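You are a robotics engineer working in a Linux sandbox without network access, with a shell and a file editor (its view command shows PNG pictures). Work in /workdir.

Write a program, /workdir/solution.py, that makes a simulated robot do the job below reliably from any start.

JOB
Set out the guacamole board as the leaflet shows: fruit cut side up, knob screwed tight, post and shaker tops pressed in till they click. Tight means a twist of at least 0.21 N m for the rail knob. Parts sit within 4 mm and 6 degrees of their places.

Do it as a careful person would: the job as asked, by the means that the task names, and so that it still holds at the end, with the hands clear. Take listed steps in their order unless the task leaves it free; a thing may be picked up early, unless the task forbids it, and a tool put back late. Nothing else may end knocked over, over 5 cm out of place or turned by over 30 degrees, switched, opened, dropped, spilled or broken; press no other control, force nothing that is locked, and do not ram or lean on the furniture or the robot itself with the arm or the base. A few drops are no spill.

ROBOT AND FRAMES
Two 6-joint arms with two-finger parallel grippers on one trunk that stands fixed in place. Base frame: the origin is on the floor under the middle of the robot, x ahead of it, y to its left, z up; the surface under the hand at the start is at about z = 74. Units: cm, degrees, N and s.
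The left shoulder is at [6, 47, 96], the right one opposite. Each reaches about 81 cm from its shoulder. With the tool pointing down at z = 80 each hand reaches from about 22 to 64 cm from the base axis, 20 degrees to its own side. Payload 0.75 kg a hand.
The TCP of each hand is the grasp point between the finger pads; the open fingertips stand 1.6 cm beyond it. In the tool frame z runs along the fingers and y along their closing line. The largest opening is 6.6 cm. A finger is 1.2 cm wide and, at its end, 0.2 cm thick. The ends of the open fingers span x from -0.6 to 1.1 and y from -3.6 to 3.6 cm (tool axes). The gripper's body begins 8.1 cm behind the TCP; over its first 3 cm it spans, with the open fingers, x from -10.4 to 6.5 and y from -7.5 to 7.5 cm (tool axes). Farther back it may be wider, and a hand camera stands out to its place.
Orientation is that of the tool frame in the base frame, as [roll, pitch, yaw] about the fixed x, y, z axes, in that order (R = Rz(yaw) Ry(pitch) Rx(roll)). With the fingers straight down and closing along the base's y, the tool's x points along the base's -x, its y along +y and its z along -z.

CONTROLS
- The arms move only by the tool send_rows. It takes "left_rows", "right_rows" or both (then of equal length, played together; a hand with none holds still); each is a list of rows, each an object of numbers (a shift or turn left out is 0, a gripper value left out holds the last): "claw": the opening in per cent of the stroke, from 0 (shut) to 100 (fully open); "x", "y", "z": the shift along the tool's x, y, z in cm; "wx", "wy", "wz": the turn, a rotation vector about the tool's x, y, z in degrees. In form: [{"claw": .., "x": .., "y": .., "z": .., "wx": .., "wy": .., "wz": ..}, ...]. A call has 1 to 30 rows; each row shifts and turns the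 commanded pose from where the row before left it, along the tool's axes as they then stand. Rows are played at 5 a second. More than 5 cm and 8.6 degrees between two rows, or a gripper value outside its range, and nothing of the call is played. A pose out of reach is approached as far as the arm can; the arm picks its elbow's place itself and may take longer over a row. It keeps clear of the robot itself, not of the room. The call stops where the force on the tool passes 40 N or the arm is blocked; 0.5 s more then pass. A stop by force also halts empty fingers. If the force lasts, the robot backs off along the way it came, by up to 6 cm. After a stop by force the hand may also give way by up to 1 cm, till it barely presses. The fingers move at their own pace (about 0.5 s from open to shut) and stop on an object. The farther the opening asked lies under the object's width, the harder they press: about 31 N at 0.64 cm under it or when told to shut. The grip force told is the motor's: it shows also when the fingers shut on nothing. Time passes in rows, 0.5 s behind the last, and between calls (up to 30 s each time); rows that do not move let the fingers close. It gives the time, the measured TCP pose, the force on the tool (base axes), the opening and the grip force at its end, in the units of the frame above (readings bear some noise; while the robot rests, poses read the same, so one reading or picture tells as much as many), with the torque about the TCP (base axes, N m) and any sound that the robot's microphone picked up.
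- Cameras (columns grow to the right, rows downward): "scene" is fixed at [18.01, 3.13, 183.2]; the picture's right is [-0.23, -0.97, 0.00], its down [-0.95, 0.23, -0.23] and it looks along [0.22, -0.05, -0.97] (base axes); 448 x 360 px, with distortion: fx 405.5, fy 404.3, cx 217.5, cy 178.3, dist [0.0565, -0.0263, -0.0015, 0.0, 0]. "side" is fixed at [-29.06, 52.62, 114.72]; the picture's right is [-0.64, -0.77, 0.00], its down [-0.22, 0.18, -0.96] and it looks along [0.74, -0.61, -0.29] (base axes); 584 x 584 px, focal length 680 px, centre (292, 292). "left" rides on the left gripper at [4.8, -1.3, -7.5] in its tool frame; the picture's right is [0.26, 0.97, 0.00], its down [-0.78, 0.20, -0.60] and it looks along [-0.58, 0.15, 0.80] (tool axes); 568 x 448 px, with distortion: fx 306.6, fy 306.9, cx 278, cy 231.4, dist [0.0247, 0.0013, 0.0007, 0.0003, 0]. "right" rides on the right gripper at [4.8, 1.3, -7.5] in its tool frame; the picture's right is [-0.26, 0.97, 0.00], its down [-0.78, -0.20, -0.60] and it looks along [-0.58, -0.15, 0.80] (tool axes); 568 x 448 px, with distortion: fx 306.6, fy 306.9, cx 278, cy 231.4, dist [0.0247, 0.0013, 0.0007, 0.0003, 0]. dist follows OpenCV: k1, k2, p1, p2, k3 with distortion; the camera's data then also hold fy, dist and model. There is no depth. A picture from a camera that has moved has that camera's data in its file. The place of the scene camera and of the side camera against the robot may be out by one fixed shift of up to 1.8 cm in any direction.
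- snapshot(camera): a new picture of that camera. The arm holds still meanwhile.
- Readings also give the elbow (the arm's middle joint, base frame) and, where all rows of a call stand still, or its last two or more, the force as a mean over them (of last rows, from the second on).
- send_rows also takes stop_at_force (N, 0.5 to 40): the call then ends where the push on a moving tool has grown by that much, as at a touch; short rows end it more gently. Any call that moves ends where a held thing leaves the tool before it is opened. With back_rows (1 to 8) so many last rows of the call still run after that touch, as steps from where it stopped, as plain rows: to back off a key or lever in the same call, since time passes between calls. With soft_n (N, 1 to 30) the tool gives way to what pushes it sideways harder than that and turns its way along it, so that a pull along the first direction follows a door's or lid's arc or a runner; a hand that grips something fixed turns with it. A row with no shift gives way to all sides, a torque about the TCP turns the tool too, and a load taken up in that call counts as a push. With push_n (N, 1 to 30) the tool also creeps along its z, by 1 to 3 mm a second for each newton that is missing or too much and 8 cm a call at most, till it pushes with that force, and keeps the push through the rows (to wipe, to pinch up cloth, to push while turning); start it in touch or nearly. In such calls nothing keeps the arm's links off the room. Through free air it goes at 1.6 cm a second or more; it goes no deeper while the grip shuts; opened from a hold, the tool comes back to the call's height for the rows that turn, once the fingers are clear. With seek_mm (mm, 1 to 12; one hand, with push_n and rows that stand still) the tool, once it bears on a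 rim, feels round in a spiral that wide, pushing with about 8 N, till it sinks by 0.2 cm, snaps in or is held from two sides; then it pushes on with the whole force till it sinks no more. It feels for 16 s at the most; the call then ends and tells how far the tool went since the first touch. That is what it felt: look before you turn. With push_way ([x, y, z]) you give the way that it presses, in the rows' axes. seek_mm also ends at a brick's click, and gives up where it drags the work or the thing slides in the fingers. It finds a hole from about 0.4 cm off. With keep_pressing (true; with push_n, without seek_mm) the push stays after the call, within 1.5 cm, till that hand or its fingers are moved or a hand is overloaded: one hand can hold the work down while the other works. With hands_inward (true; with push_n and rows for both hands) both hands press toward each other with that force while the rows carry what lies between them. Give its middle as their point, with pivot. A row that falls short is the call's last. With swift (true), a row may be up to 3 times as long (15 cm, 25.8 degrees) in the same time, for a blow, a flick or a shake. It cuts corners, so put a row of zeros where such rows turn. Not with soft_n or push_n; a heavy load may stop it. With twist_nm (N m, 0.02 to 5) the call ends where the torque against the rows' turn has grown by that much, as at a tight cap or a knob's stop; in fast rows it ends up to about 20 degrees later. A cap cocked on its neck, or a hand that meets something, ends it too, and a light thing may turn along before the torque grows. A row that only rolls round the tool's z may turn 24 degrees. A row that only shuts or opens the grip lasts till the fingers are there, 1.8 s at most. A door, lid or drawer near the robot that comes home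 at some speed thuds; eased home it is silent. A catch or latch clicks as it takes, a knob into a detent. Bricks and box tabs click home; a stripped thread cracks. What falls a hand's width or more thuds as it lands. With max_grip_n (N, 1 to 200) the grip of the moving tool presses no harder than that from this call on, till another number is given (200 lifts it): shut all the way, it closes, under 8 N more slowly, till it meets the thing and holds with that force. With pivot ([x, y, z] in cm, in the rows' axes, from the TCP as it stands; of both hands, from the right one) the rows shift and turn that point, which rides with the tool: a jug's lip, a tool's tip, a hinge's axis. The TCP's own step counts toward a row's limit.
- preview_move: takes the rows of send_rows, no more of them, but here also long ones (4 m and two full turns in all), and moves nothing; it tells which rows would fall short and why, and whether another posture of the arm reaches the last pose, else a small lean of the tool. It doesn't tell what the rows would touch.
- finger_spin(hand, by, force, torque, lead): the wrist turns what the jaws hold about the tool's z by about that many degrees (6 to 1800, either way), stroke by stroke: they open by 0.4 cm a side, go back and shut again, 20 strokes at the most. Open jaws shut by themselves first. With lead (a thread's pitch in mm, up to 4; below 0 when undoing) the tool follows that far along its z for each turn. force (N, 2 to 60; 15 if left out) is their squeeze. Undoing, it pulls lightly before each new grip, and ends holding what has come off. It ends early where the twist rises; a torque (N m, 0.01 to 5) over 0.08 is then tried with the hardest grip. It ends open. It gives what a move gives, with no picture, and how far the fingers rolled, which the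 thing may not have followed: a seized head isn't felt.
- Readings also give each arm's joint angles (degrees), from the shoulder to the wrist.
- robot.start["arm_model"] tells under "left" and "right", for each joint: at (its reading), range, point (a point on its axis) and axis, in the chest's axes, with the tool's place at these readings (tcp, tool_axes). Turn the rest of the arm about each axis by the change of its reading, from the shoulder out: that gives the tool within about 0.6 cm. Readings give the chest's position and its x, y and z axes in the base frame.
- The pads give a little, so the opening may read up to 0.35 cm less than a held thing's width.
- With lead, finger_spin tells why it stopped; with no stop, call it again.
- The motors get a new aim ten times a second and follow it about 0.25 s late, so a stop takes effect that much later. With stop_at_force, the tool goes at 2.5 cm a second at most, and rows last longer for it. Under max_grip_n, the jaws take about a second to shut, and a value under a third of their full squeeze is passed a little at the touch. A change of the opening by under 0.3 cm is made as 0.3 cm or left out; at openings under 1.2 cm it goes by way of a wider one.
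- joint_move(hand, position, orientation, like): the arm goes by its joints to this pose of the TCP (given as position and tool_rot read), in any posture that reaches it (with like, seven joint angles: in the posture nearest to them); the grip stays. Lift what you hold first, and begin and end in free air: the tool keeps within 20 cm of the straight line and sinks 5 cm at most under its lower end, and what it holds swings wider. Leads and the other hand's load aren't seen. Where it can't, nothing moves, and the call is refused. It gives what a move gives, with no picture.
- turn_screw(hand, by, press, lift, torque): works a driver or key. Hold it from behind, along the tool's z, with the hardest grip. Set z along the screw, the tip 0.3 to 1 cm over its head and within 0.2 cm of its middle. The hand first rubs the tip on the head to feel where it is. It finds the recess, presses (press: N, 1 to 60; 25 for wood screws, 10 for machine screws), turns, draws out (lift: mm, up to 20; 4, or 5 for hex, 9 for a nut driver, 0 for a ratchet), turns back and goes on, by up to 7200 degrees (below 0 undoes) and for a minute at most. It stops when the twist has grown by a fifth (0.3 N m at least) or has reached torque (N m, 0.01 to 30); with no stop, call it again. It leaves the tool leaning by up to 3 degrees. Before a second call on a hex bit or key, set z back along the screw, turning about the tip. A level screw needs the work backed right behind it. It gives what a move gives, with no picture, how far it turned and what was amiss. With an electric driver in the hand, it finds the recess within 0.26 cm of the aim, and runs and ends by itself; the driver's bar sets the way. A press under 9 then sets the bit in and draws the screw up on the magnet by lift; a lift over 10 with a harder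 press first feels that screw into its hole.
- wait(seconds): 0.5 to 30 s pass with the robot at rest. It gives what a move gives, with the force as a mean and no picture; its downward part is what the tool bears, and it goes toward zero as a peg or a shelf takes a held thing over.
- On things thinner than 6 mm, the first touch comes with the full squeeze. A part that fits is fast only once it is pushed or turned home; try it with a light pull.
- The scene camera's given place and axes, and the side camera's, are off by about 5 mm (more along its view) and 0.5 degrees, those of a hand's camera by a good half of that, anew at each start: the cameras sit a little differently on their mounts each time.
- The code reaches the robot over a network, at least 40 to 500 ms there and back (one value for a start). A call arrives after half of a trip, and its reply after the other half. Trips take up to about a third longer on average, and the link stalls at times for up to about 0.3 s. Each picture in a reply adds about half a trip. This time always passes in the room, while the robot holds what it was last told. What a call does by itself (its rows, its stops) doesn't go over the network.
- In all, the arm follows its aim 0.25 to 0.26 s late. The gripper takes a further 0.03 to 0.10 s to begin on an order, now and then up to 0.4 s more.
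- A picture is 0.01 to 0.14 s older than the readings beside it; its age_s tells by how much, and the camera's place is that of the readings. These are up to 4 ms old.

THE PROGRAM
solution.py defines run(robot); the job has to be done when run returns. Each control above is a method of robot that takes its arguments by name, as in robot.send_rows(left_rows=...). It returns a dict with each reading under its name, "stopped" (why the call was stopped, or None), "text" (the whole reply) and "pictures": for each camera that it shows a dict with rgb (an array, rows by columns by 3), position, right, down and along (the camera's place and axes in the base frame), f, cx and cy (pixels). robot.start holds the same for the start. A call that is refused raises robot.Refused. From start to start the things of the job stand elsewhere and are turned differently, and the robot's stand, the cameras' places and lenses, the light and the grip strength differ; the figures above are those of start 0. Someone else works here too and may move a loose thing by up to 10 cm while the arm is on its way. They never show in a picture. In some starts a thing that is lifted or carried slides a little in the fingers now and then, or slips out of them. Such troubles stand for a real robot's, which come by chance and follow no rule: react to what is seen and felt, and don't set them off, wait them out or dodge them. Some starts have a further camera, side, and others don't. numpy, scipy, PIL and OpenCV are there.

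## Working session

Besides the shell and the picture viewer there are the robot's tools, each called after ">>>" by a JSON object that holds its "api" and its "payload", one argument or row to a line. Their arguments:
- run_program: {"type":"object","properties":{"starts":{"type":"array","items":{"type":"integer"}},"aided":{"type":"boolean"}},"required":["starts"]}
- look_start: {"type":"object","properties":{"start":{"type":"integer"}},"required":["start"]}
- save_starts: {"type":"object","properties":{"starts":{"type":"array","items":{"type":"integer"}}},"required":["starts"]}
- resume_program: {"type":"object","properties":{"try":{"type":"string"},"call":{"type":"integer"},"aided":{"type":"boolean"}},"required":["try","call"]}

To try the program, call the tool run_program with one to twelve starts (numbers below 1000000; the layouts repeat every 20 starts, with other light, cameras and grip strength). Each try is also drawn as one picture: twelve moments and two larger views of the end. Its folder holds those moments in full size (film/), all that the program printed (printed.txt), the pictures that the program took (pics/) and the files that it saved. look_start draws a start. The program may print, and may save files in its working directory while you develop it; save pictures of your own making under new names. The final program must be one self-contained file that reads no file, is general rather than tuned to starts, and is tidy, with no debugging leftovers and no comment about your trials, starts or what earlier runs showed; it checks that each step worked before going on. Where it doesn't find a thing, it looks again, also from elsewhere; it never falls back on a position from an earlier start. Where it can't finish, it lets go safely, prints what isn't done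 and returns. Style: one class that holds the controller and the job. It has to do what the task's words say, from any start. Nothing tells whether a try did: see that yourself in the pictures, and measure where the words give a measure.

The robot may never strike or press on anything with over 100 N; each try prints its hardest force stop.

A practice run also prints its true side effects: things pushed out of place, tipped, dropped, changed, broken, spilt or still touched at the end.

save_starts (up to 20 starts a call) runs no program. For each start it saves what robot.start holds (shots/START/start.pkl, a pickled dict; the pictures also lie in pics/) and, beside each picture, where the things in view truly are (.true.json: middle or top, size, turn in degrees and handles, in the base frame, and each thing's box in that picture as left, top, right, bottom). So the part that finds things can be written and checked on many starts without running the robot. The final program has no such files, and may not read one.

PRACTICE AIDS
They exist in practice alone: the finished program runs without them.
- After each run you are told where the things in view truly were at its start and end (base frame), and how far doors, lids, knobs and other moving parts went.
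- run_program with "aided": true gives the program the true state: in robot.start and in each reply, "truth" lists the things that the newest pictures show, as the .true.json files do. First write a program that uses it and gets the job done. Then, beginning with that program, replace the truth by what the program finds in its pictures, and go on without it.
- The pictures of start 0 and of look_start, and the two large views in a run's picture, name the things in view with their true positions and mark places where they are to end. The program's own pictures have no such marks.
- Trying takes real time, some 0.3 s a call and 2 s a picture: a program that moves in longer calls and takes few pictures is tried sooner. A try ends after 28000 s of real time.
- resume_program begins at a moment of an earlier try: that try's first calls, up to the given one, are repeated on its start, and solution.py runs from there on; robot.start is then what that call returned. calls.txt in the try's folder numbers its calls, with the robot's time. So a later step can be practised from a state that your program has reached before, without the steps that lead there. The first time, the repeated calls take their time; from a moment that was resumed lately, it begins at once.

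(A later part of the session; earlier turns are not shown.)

>>> {"api": "run_program", "payload": {
  "starts": [0],
  "aided": true
}}

```text
start 0: the program ran to its end; ended at 26 s after 25 calls; force stops 0; side effects: none; picture: runs/003_start0/film.png
truly, at the start (base frame, cm): guacamole board middle [49.4, -8.3, 75.2], turned -92.0 degrees; cup rail middle [30.2, -8.5, 74.6], turned -90.0 degrees; onion cup middle [54.7, -35.2, 77.1], turned -90.0 degrees; tomato cup middle [45.8, 17.9, 77.1], turned -90.0 degrees; cilantro cup middle [38.2, 18.0, 77.1], turned -90.0 degrees; chili cup middle [57.0, -44.7, 77.1], turned -139.0 degrees; stone mortar middle [56.2, 31.0, 77.3], turned -145.0 degrees; stone pestle middle [47.2, -47.2, 78.0], turned -90.0 degrees; halved avocado middle [39.1, 27.9, 75.9], turned 90.0 degrees; halved lime middle [37.8, -33.3, 75.8], turned 3.0 degrees; halved avocado middle [31.7, 28.0, 75.9], turned 90.0 degrees; halved lime middle [33.8, -44.6, 75.8], turned -90.0 degrees; salt pot middle [48.6, -33.4, 76.6], turned 65.0 degrees; pepper pot middle [49.3, -40.2, 76.6], turned 6.0 degrees; rail post middle [62.0, 14.9, 76.9], turned 73.0 degrees; rail knob middle [29.6, 19.8, 76.3], turned -124.0 degrees
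truly, at the end (base frame, cm): guacamole board middle [49.4, -8.3, 75.2], turned -92.0 degrees; cup rail middle [30.2, -8.5, 74.6], turned -90.0 degrees; onion cup middle [54.7, -35.2, 77.1], turned -90.0 degrees; tomato cup middle [45.8, 17.9, 77.1], turned -90.0 degrees; cilantro cup middle [38.2, 18.0, 77.1], turned -90.0 degrees; chili cup middle [57.0, -44.7, 77.1], turned -139.0 degrees; stone mortar middle [56.2, 31.0, 77.3], turned -145.0 degrees; stone pestle middle [47.2, -47.2, 78.0], turned -90.0 degrees; halved avocado middle [39.1, 27.9, 75.9], turned 90.0 degrees; halved lime middle [37.8, -33.3, 75.8], turned 3.0 degrees; halved avocado middle [31.7, 28.0, 75.9], turned 90.0 degrees; halved lime middle [33.8, -44.6, 75.8], turned -90.0 degrees; salt pot middle [48.6, -33.4, 76.6], turned 65.0 degrees; pepper pot middle [49.3, -40.2, 76.6], turned 6.0 degrees; rail post middle [62.0, 14.9, 76.9], turned 73.0 degrees; rail knob middle [29.6, 19.8, 76.3], turned -124.0 degrees
t', 'taken', 'truth', 'pictures']
left cmd [ 58. -17.  87.] err [-7.6  15.87  3.35] [ 0.6   0.55 16.28] [-2.5, 3.3, 0.6] None [] 1.42 21.9
snap 1.36 ['stopped', 'text', 'taken', 'truth', 'pictures']
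left cmd [ 40.  20. 100.] err [-16.71   9.32   3.67] [-0.03  0.2  15.8 ] [0.9, -1.5, 0.8] None [] 3.07 25.9
snap 1.03 ['stopped', 'text', 'taken', 'truth', 'pictures']
[{'name': 'guacamole board', 'centre': [49.4, -8.3, 75.2], 'size': [36.0, 23.0, 2.4], 'yaw': -92.0, 'tilt': 0, 'foot_top_z': [74.0, 76.3]}, {'name': 'cup rail', 'centre': [30.2, -8.5, 74.6], 'size': [28.0, 5.8, 1.2], 'yaw': -90.0, 'tilt': 0, 'foot_top_z': [74.0, 75.2]}, {'name': 'onion cup', 'centre': [54.7, -35.2, 77.1], 'size': [4.3, 4.3, 5.2], 'yaw': -90.0, 'tilt': 0, 'foot_top_z': [74.5, 79.7]}, {'name': 'tomato cup', 'centre': [45.8, 17.9, 77.1], 'size': [4.3, 4.3, 5.2], 'yaw': -90.0, 'tilt': 0, 'foot_top_z': [74.5, 79.7]}, {'name': 'cilantro cup', 'centre': [38.2, 18.0, 77.1], 'size': [4.3, 4.3, 5.2], 'yaw': -90.0, 'tilt': 0, 'foot_top_z': [74.5, 79.7]}, {'name': 'chili cup', 'centre': [57.0, -44.7, 77.1], 'size': [4.3, 4.3, 5.2], 'yaw': -139.0, 'tilt': 0, 'foot_top_z': [74.5, 79.7]}, {'name': 'stone mortar', 'centre': [56.2, 31.0, 77.3], 'size': [10.4, 10.4, 5.8], 'yaw': -145.0, 'tilt': 6, 'foot_top_z': [73.6, 81.0]}, {'name': 'stone pestle', 'centre': [47.2, -47.2, 78.0], 'size': [2.7, 2.7, 7.0], 'yaw': -90.0, 'tilt': 0, 'foot_top_z': [74.5, 81.5]}, {'name': 'halved avocado', 'centre': [39.1, 27.9, 75.9], 'size': [7.9, 5.5, 2.7], 'yaw': 90.0, 'tilt': 0, 'foot_top_z': [74.5, 77.2]}, {'name': 'halved lime', 'centre': [37.8, -33.3, 75.8], 'size': [5.1, 5.1, 2.7], 'yaw': 3.0, 'tilt': 0, 'foot_top_z': [74.5, 77.2]}, {'name': 'halved avocado', 'centre': [31.7, 28.0, 75.9], 'size': [7.9, 5.5, 2.7], 'yaw': 90.0, 'tilt': 0, 'foot_top_z': [74.5, 77.2]}, {'name': 'halved lime', 'centre': [33.8, -44.6, 75.8], 'size': [5.1, 5.1, 2.7], 'yaw': -90.0, 'tilt': 0, 'foot_top_z': [74.5, 77.2]}, {'name': 'salt pot', 'centre':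 [48.6, -33.4, 76.6], 'size': [3.3, 3.3, 4.2], 'yaw': 65.0, 'tilt': 0, 'foot_top_z': [74.5, 78.7]}, {'name': 'pepper pot', 'centre': [49.3, -40.2, 76.6], 'size': [3.3, 3.3, 4.2], 'yaw': 6.0, 'tilt': 0, 'foot_top_z': [74.5, 78.7]}, {'name': 'rail post', 'centre': [62.0, 14.9, 76.9], 'size': [2.4, 2.4, 5.7], 'yaw': 73.0, 'tilt': 0, 'foot_top_z': [74.0, 79.7]}, {'name': 'rail knob', 'centre': [29.6, 19.8, 76.3], 'size': [2.9, 2.9, 3.7], 'yaw': -124.0, 'tilt': 0, 'foot_top_z': [74.5, 78.2]}]
```

```bash
cd /workdir; ls runs/003_start0 runs/003_start0/*/; cut -c1-260 runs/003_start0/printed.txt; cut -c1-200 runs/003_start0/calls.txt | head -8
```

```text
runs/003_start0:
calls.txt
film
film.png
pics
printed.txt
solution.py

runs/003_start0/film/:
00_0s.png
01_5s.png
02_5s.png
03_10s.png
04_10s.png
05_16s.png
06_16s.png
07_22s.png
08_22s.png
09_26s.png
10_26s.png
11_26s.png

runs/003_start0/pics/:
000_left.json
000_left.png
000_right.json
000_right.png
000_scene.json
000_scene.png
000_side.json
000_side.png
003_left.json
003_left.png
006_left.json
006_left.png
008_left.json
008_left.png
010_left.json
010_left.png
013_left.json
013_left.png
015_left.json
015_left.png
017_left.json
017_left.png
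020_left.json
020_left.png
022_left.json
022_left.png
024_left.json
024_left.png
027_left.json
027_left.png
029_scene.json
029_scene.png
['Refused', 'start']
right cmd [ 35. -40. 100.] err [ 0.32 -0.05 -0.08] [-0.1 -0.1 -0.2] [1.5, 0.1, 1.0] None [] 1.49 1.4
time: 1.4
left_position: [27.97, 7.45, 104.88]
left_tool_rot: [178.9, -0.7, 179.8]
left_contact_force: [0.6, 0.0, 0.5]
left_torque: [0.01, 0.02, -0.02]
left_width: 6.59
left_grip_force: 0.0
left_joint angles: [60.9, 19.9, 0.0, 65.0, 0.1, 96.4, 60.7]
left_elbow: [13.69, 33.21, 122.19]
right_position: [35.32, -40.05, 99.92]
right_tool_rot: [-179.9, 0.1, 179.8]
right_contact_force: [1.5, 0.1, 1.0]
right_torque: [0.01, 0.0, -0.02]
right_width: 6.59
right_grip_force: 0.1
right_joint angles: [13.4, -9.6, 0.0, 112.5, -0.1, 77.1, 13.6]
right_elbow: [6.88, -46.79, 126.61]
right joints allow a turn about the tool's z of: [160.0, -180.0]
chest position: [0.02, 0.01, 96.0]
chest axes: [[1.0, 0.0, 0.0], [0.0, 1.0, 0.0], [0.0, 0.0, 1.0]]
left cmd [ 45.  -6. 100.] err [-9.92  7.53  2.87] [0.72 0.58 8.5 ] [-2.0, 2.1, -0.9] None [] 1.49 3.0
snap 1.47 ['stopped', 'text', 'taken', 'truth', 'pictures']
taken
[{'name': 'guacamole board', 'centre': [49.4, -8.3, 75.2], 'size': [36.0, 23.0, 2.4], 'yaw': -92.0, 'tilt': 0, 'foot_top_z': [74.0, 76.3]}, {'name': 'cup rail', 'centre': [30.2, -8.5, 74.6], 'size': [28.0, 5.8, 1.2], 'yaw': -90.0, 'tilt': 0, 'foot_top_z': [74.
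left cmd [ 56.  -8. 103.] err [-9.41  9.    1.41] [1.73 1.49 8.13] [3.6, -5.6, 1.4] None [] 1.43 5.1
snap 1.32 ['stopped', 'text', 'taken', 'truth', 'pictures']
left cmd [ 62.   4. 104.] err [-11.4    9.65   1.95] [0.85 1.37 8.76] [2.5, -3.0, 1.0] None [] 1.39 6.9
snap 0.97 ['stopped', 'text', 'taken', 'truth', 'pictures']
left cmd [ 62.  -8. 104.] err [-9.61 10.03  2.47] [0.94 0.73 8.67] [-2.6, 4.6, -1.2] None [] 1.59 8.7
snap 1.11 ['stopped', 'text', 'taken', 'truth', 'pictures']
left cmd [ 60. -16. 103.] err [-7.89 16.    3.21] [ 0.68  0.73 15.82] [-0.8, 1.4, -0.5] None [] 1.37 10.1
snap 1.25 ['stopped', 'text', 'taken', 'truth', 'pictures']
left cmd [62.  4. 95.] err [-13.61  15.84   2.7 ] [ 0.85  1.1  15.47] [1.8, -2.1, 0.1] None [] 2.19 12.8
snap 1.19 ['stopped', 'text', 'taken', 'truth', 'pictures']
left cmd [62. -8. 95.] err [-10.6   16.93   3.45] [ 0.56  0.74 15.88] [-2.8, 3.1, -1.5] None [] 1.09 14.4
snap 0.93 ['stopped', 'text', 'taken', 'truth', 'pictures']
left cmd [ 60. -16.  95.] err [-7.96 16.72  3.29] [ 0.7   0.94 16.02] [-3.9, 4.8, -1.2] None [] 1.01 15.9
snap 1.3 ['stopped', 'text', 'taken', 'truth', 'pictures']
left cmd [60.  4. 87.] err [-13.57  15.22   3.07] [ 0.98  1.09 15.76] [2.4, -1.8, -1.1] None [] 2.04 18.5
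snap 1.18 ['stopped', 'text', 'taken', 'truth', 'pictures']
left cmd [60. -8. 87.] err [-10.38  16.13   3.54] [ 0.58  0.64 16.14] [-2.1, 2.8, -0.1] None [] 1.43 20.2
snap 1.11 ['stopped', 'text', 'taken', 'truth', 'pictures']
left cmd [ 58. -17.  87.] err [-7.6  15.87  3.35] [ 0.6   0.55 16.28] [-2.5, 3.3, 0.6] None [] 1.42 21.9
snap 1.36 ['stopped', 'text', 'taken', 'truth', 'pictures']
left cmd [ 40.  20. 100.] err [-16.71   9.32   3.67] [-0.03  0.2  15.8 ] [0.9, -1.5, 0.8] None [] 3.07 25.9
snap 1.03 ['stopped', 'text', 'taken', 'truth', 'pictures']
[{'name': 'guacamole board', 'centre': [49.4, -8.3, 75.2], 'size': [36.0, 23.0, 2.4], 'yaw': -92.0, 'tilt': 0, 'foot_top_z': [74.0, 76.3]}, {'name': 'cup rail', 'centre': [30.2, -8.5, 74.6], 'size': [28.0, 5.8, 1.2], 'yaw': -90.0, 'tilt': 0, 'foot_top_z': [74.
1 1.4 s send_rows
2 3.0 s send_rows
3 3.1 s snapshot
4 5.1 s send_rows
5 5.2 s snapshot
6 6.9 s send_rows
7 7.1 s snapshot
8 8.7 s send_rows
```

View /workdir/runs/003_start0/film.png

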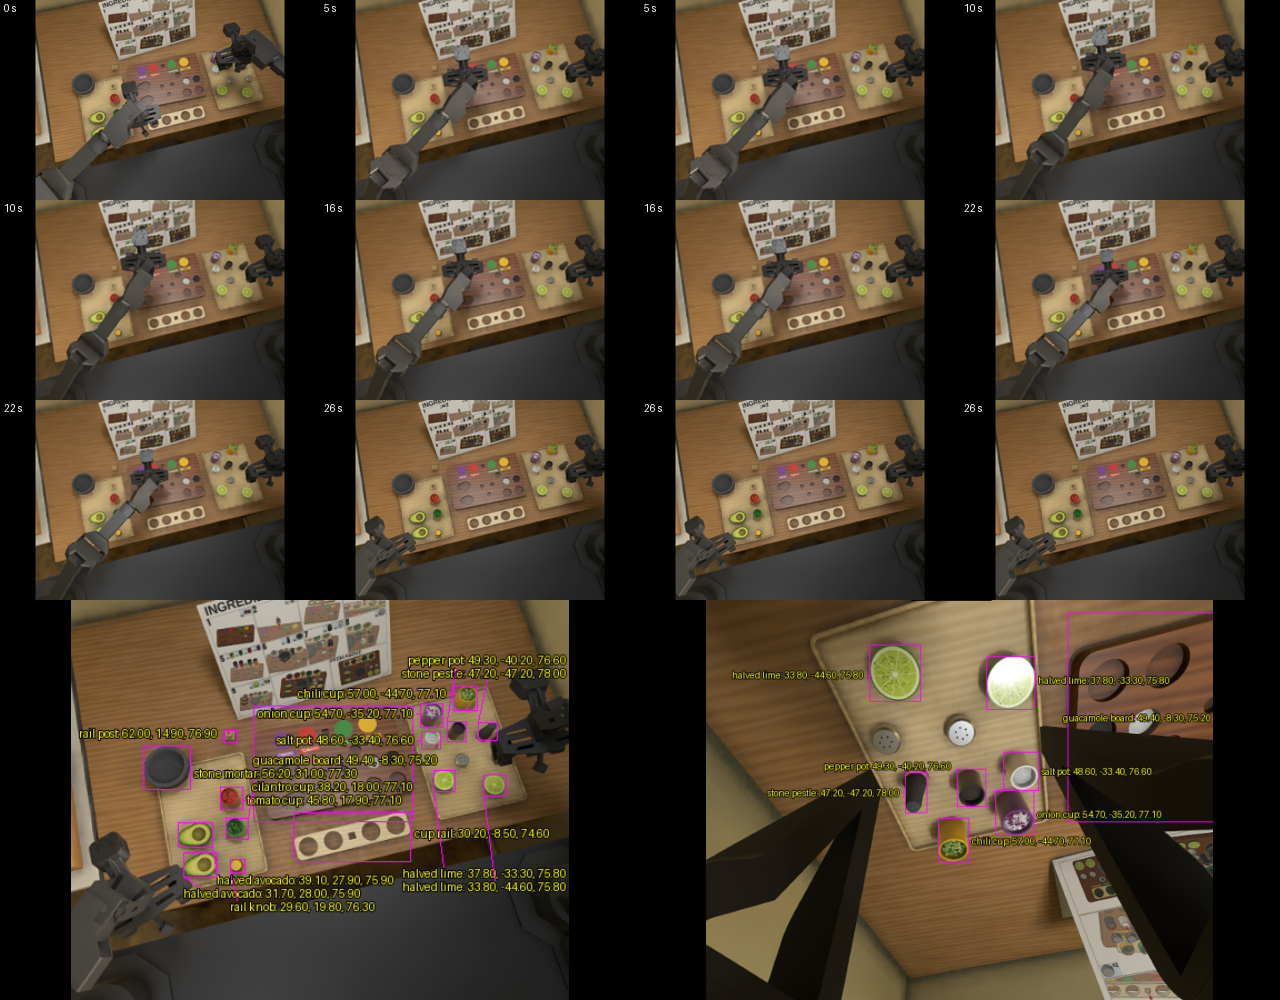

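```bash
cd /workdir; cat > mont.py <<'E'
import sys, numpy as np, cv2
from PIL import Image
# usage: mont.py out cols scale rot files...
out,cols,scale,rot=sys.argv[1],int(sys.argv[2]),float(sys.argv[3]),int(sys.argv[4])
ims=[]
for f in sys.argv[5:]:
    im=np.array(Image.open(f).convert('RGB'))
    if rot: im=im[::-1,::-1]
    im=cv2.resize(im,None,fx=scale,fy=scale,interpolation=cv2.INTER_CUBIC if scale>1 else cv2.INTER_AREA)
    cv2.putText(im,f.split('/')[-1][:-4],(3,14),0,0.5,(0,255,255),1)
    ims.append(im)
H=max(i.shape[0] for i in ims);W=max(i.shape[1] for i in ims)
rows=(len(ims)+cols-1)//cols
o=np.zeros((rows*H,cols*W,3),np.uint8)
for k,i in enumerate(ims): o[k//cols*H:k//cols*H+i.shape[0],k%cols*W:k%cols*W+i.shape[1]]=i
Image.fromarray(o).save(out)
E
P=runs/003_start0/pics; python3 mont.py tmp/a.png 3 1 1 $P/003_left.png $P/010_left.png $P/013_left.png $P/020_left.png $P/022_left.png $P/027_left.png
```

```text
(no output)
```

View /workdir/tmp/a.png

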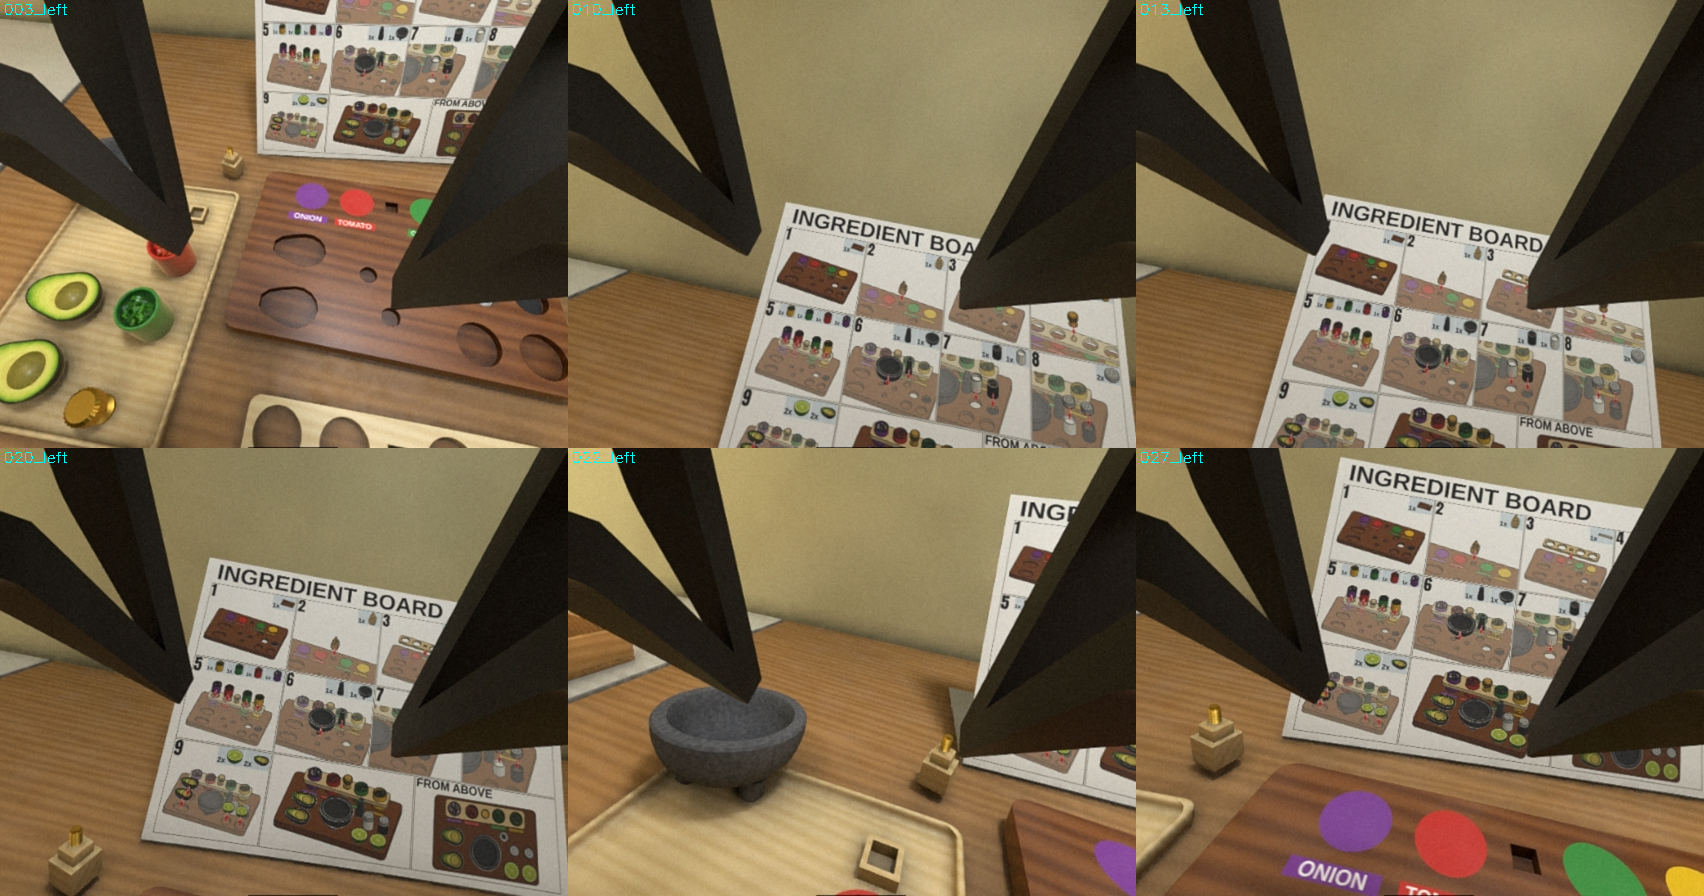

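```bash
cd /workdir; cat > explib.py <<'E'
import numpy as np, time, pickle
from scipy.spatial.transform import Rotation as Rot

def pose(r, h):
    return np.array(r[h+'_position'],float), Rot.from_euler('xyz', r[h+'_tool_rot'], degrees=True).as_matrix()
DOWN=np.diag([-1.,1,-1])
SH={'left':np.array([6,47,96.]),'right':np.array([6,-47,96.])}
def ori(yaw=0,pitch=0,roll=0):
    return Rot.from_euler('z',yaw,degrees=True).as_matrix()@Rot.from_euler('y',-pitch,degrees=True).as_matrix()@DOWN@Rot.from_euler('z',roll,degrees=True).as_matrix()
def reach(h,p,R): return np.linalg.norm(np.array(p)-20*R[:,2]-SH[h])
def az(h,p): return np.degrees(np.arctan2(p[1]-SH[h][1],p[0]-SH[h][0]))
class C:
    def __init__(s,robot):
        s.robot=robot; s.r=robot.start; s.log=[]
    def rows(s,h,p,R,claw=None,step=3):
        p0,R0=pose(s.r,h); p=np.array(p,float)
        rv=Rot.from_matrix(R0.T@R).as_rotvec(degrees=True)
        n=int(max(1,np.ceil(np.linalg.norm(p-p0)/step),np.ceil(np.linalg.norm(rv)/7)))
        rows=[];Rc=R0
        for i in range(n):
            d=Rc.T@(p-p0)/n
            row=dict(x=d[0],y=d[1],z=d[2],wx=rv[0]/n,wy=rv[1]/n,wz=rv[2]/n)
            if claw is not None: row['claw']=claw
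            rows.append({k:float(v) for k,v in row.items()}); Rc=Rc@Rot.from_rotvec(rv/n,degrees=True).as_matrix()
        return rows
    def send(s,h,rows,**kw):
        s.r=s.robot.send_rows(**{h+'_rows':rows},**kw)
        s.log.append(('send',h,rows,kw,{k:v for k,v in s.r.items() if k!='pictures'}))
        return s.r
    def move(s,h,p,R,claw=None,step=3,**kw):
        p=np.array(p,float)
        if reach(h,p,R)>59.5: print('UNREACH',h,p,reach(h,p,R)); return
        s.send(h,s.rows(h,p,R,claw,step),**kw)
        pm,Rm=pose(s.r,h)
        print(h,'cmd',p.round(1),'err',(pm-p).round(2),Rot.from_matrix(Rm@R.T).as_rotvec(degrees=True).round(2),s.r[h+'_contact_force'],s.r['stopped'],s.r['time'])
    def snap(s,c,tag=''):
        r=s.robot.snapshot(camera=c)
        s.log.append(('snap',c,tag,r['pictures'][c],{k:v for k,v in s.r.items() if k!='pictures'},r.get('truth')))
        return r
    def save(s): pickle.dump(s.log,open('log.pkl','wb'))
E
cat > exp.py <<'E'
def run(robot):
    c=C(robot)
    c.move('left',[25,25,100],ori())
    h='right'
    c.move(h,[35,-20,95],ori(30,10)); c.snap(h)
    print(robot.preview_move(right_rows=[dict(x=-30,z=-1)]))
    for p,yw,pit in (([58,-9,84],25,45),([63,-16,84],20,40),([63,-9,86],25,45),([65,-16,92],20,50),([65,-8,92],25,55),([67,-16,100],20,60),([67,-8,100],25,70)):
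        c.move(h,p,ori(yw,pit)); c.snap(h,'leaf')
    for p,yw,pit in (([45,-12,90],35,15),([42,-16,84],15,0),([42,-16,84],50,0),([42,-16,84],-20,0),([42,-16,84],90,0),([50,-16,82],15,0),([52,-10,82],15,25),([55,-8.5,80],0,35),([55,-8.5,80],40,35),([55,-8.5,80],80,35),([45,-3,84],48,15),([35,-3,84],48,0),([30,-8,80],0,0),([30,-16,80],0,0),([30,-12,90],60,-20)):
        c.move(h,p,ori(yw,pit)); c.snap(h,'board')
    # small steps
    c.move(h,[52,-10,82],ori(35,25)); c.snap(h,'step')
    for d in ([0,.1,0],)*4+([0,-.1,0],)*8+([0,.3,0],[0,-.3,0]):
        p0,R0=pose(c.r,h); c.send(h,[dict(x=d[0],y=d[1],z=d[2])]); p1,R1=pose(c.r,h)
        print(d,(R0.T@(p1-p0)).round(2),c.r[h+'_joint angles'],c.r[h+'_contact_force']); c.snap(h,'step')
    for cl in (70,40,20,0,100):
        c.send(h,[dict(claw=cl)]); print(cl,c.r[h+'_width'],c.r[h+'_grip_force']); c.snap(h,'claw')
    c.move(h,[40,-25,92],ori(15,0))
    for p,yw,pit in (([37,-34,83],15,0),([41,-36,82],15,0),([41,-44,84],0,30),([48,-34,85],15,0),([48,-41,85],15,0),([54,-36,85],15,20),([56,-44,86],15,20),([42,-38,86],15,50)):
        c.move(h,p,ori(yw,pit)); c.snap(h,'parts')
    c.move(h,[25,-35,100],ori())
    h='left'
    c.move(h,[40,10,92],ori(-40,10)); c.snap(h,'board')
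    for p,yw,pit in (([61,4,85],-30,45),([64,4,92],-30,58),([66,4,100],-30,70)):
        c.move(h,p,ori(yw,pit)); c.snap(h,'leaf')
    for p,yw,pit in (([45,5,88],-40,15),([42,3,82],-15,5),([42,3,82],-60,5),([48,3,82],-45,20),([46,-8,83],-55,40),([52,-3,82],-45,40)):
        c.move(h,p,ori(yw,pit)); c.snap(h,'board')
    for cl in (70,40,20,0,100):
        c.send(h,[dict(claw=cl)]); print(cl,c.r[h+'_width'],c.r[h+'_grip_force']); c.snap(h,'claw')
    for p,yw,pit in (([58,14,85],-30,30),([60,15,82],-30,45),([52,28,88],-20,20),([48,31,84],-20,45),([50,31,85],-20,0),([44,19,85],-20,0),([36,28,83],-20,0),([29,20,82],-20,0),([27,21,81],-30,40)):
        c.move(h,p,ori(yw,pit)); c.snap(h,'parts')
    c.move(h,[20,35,100],ori())
    c.snap('scene')
    c.save()
E
cat explib.py exp.py > solution.py
```

```text
(no output)
```

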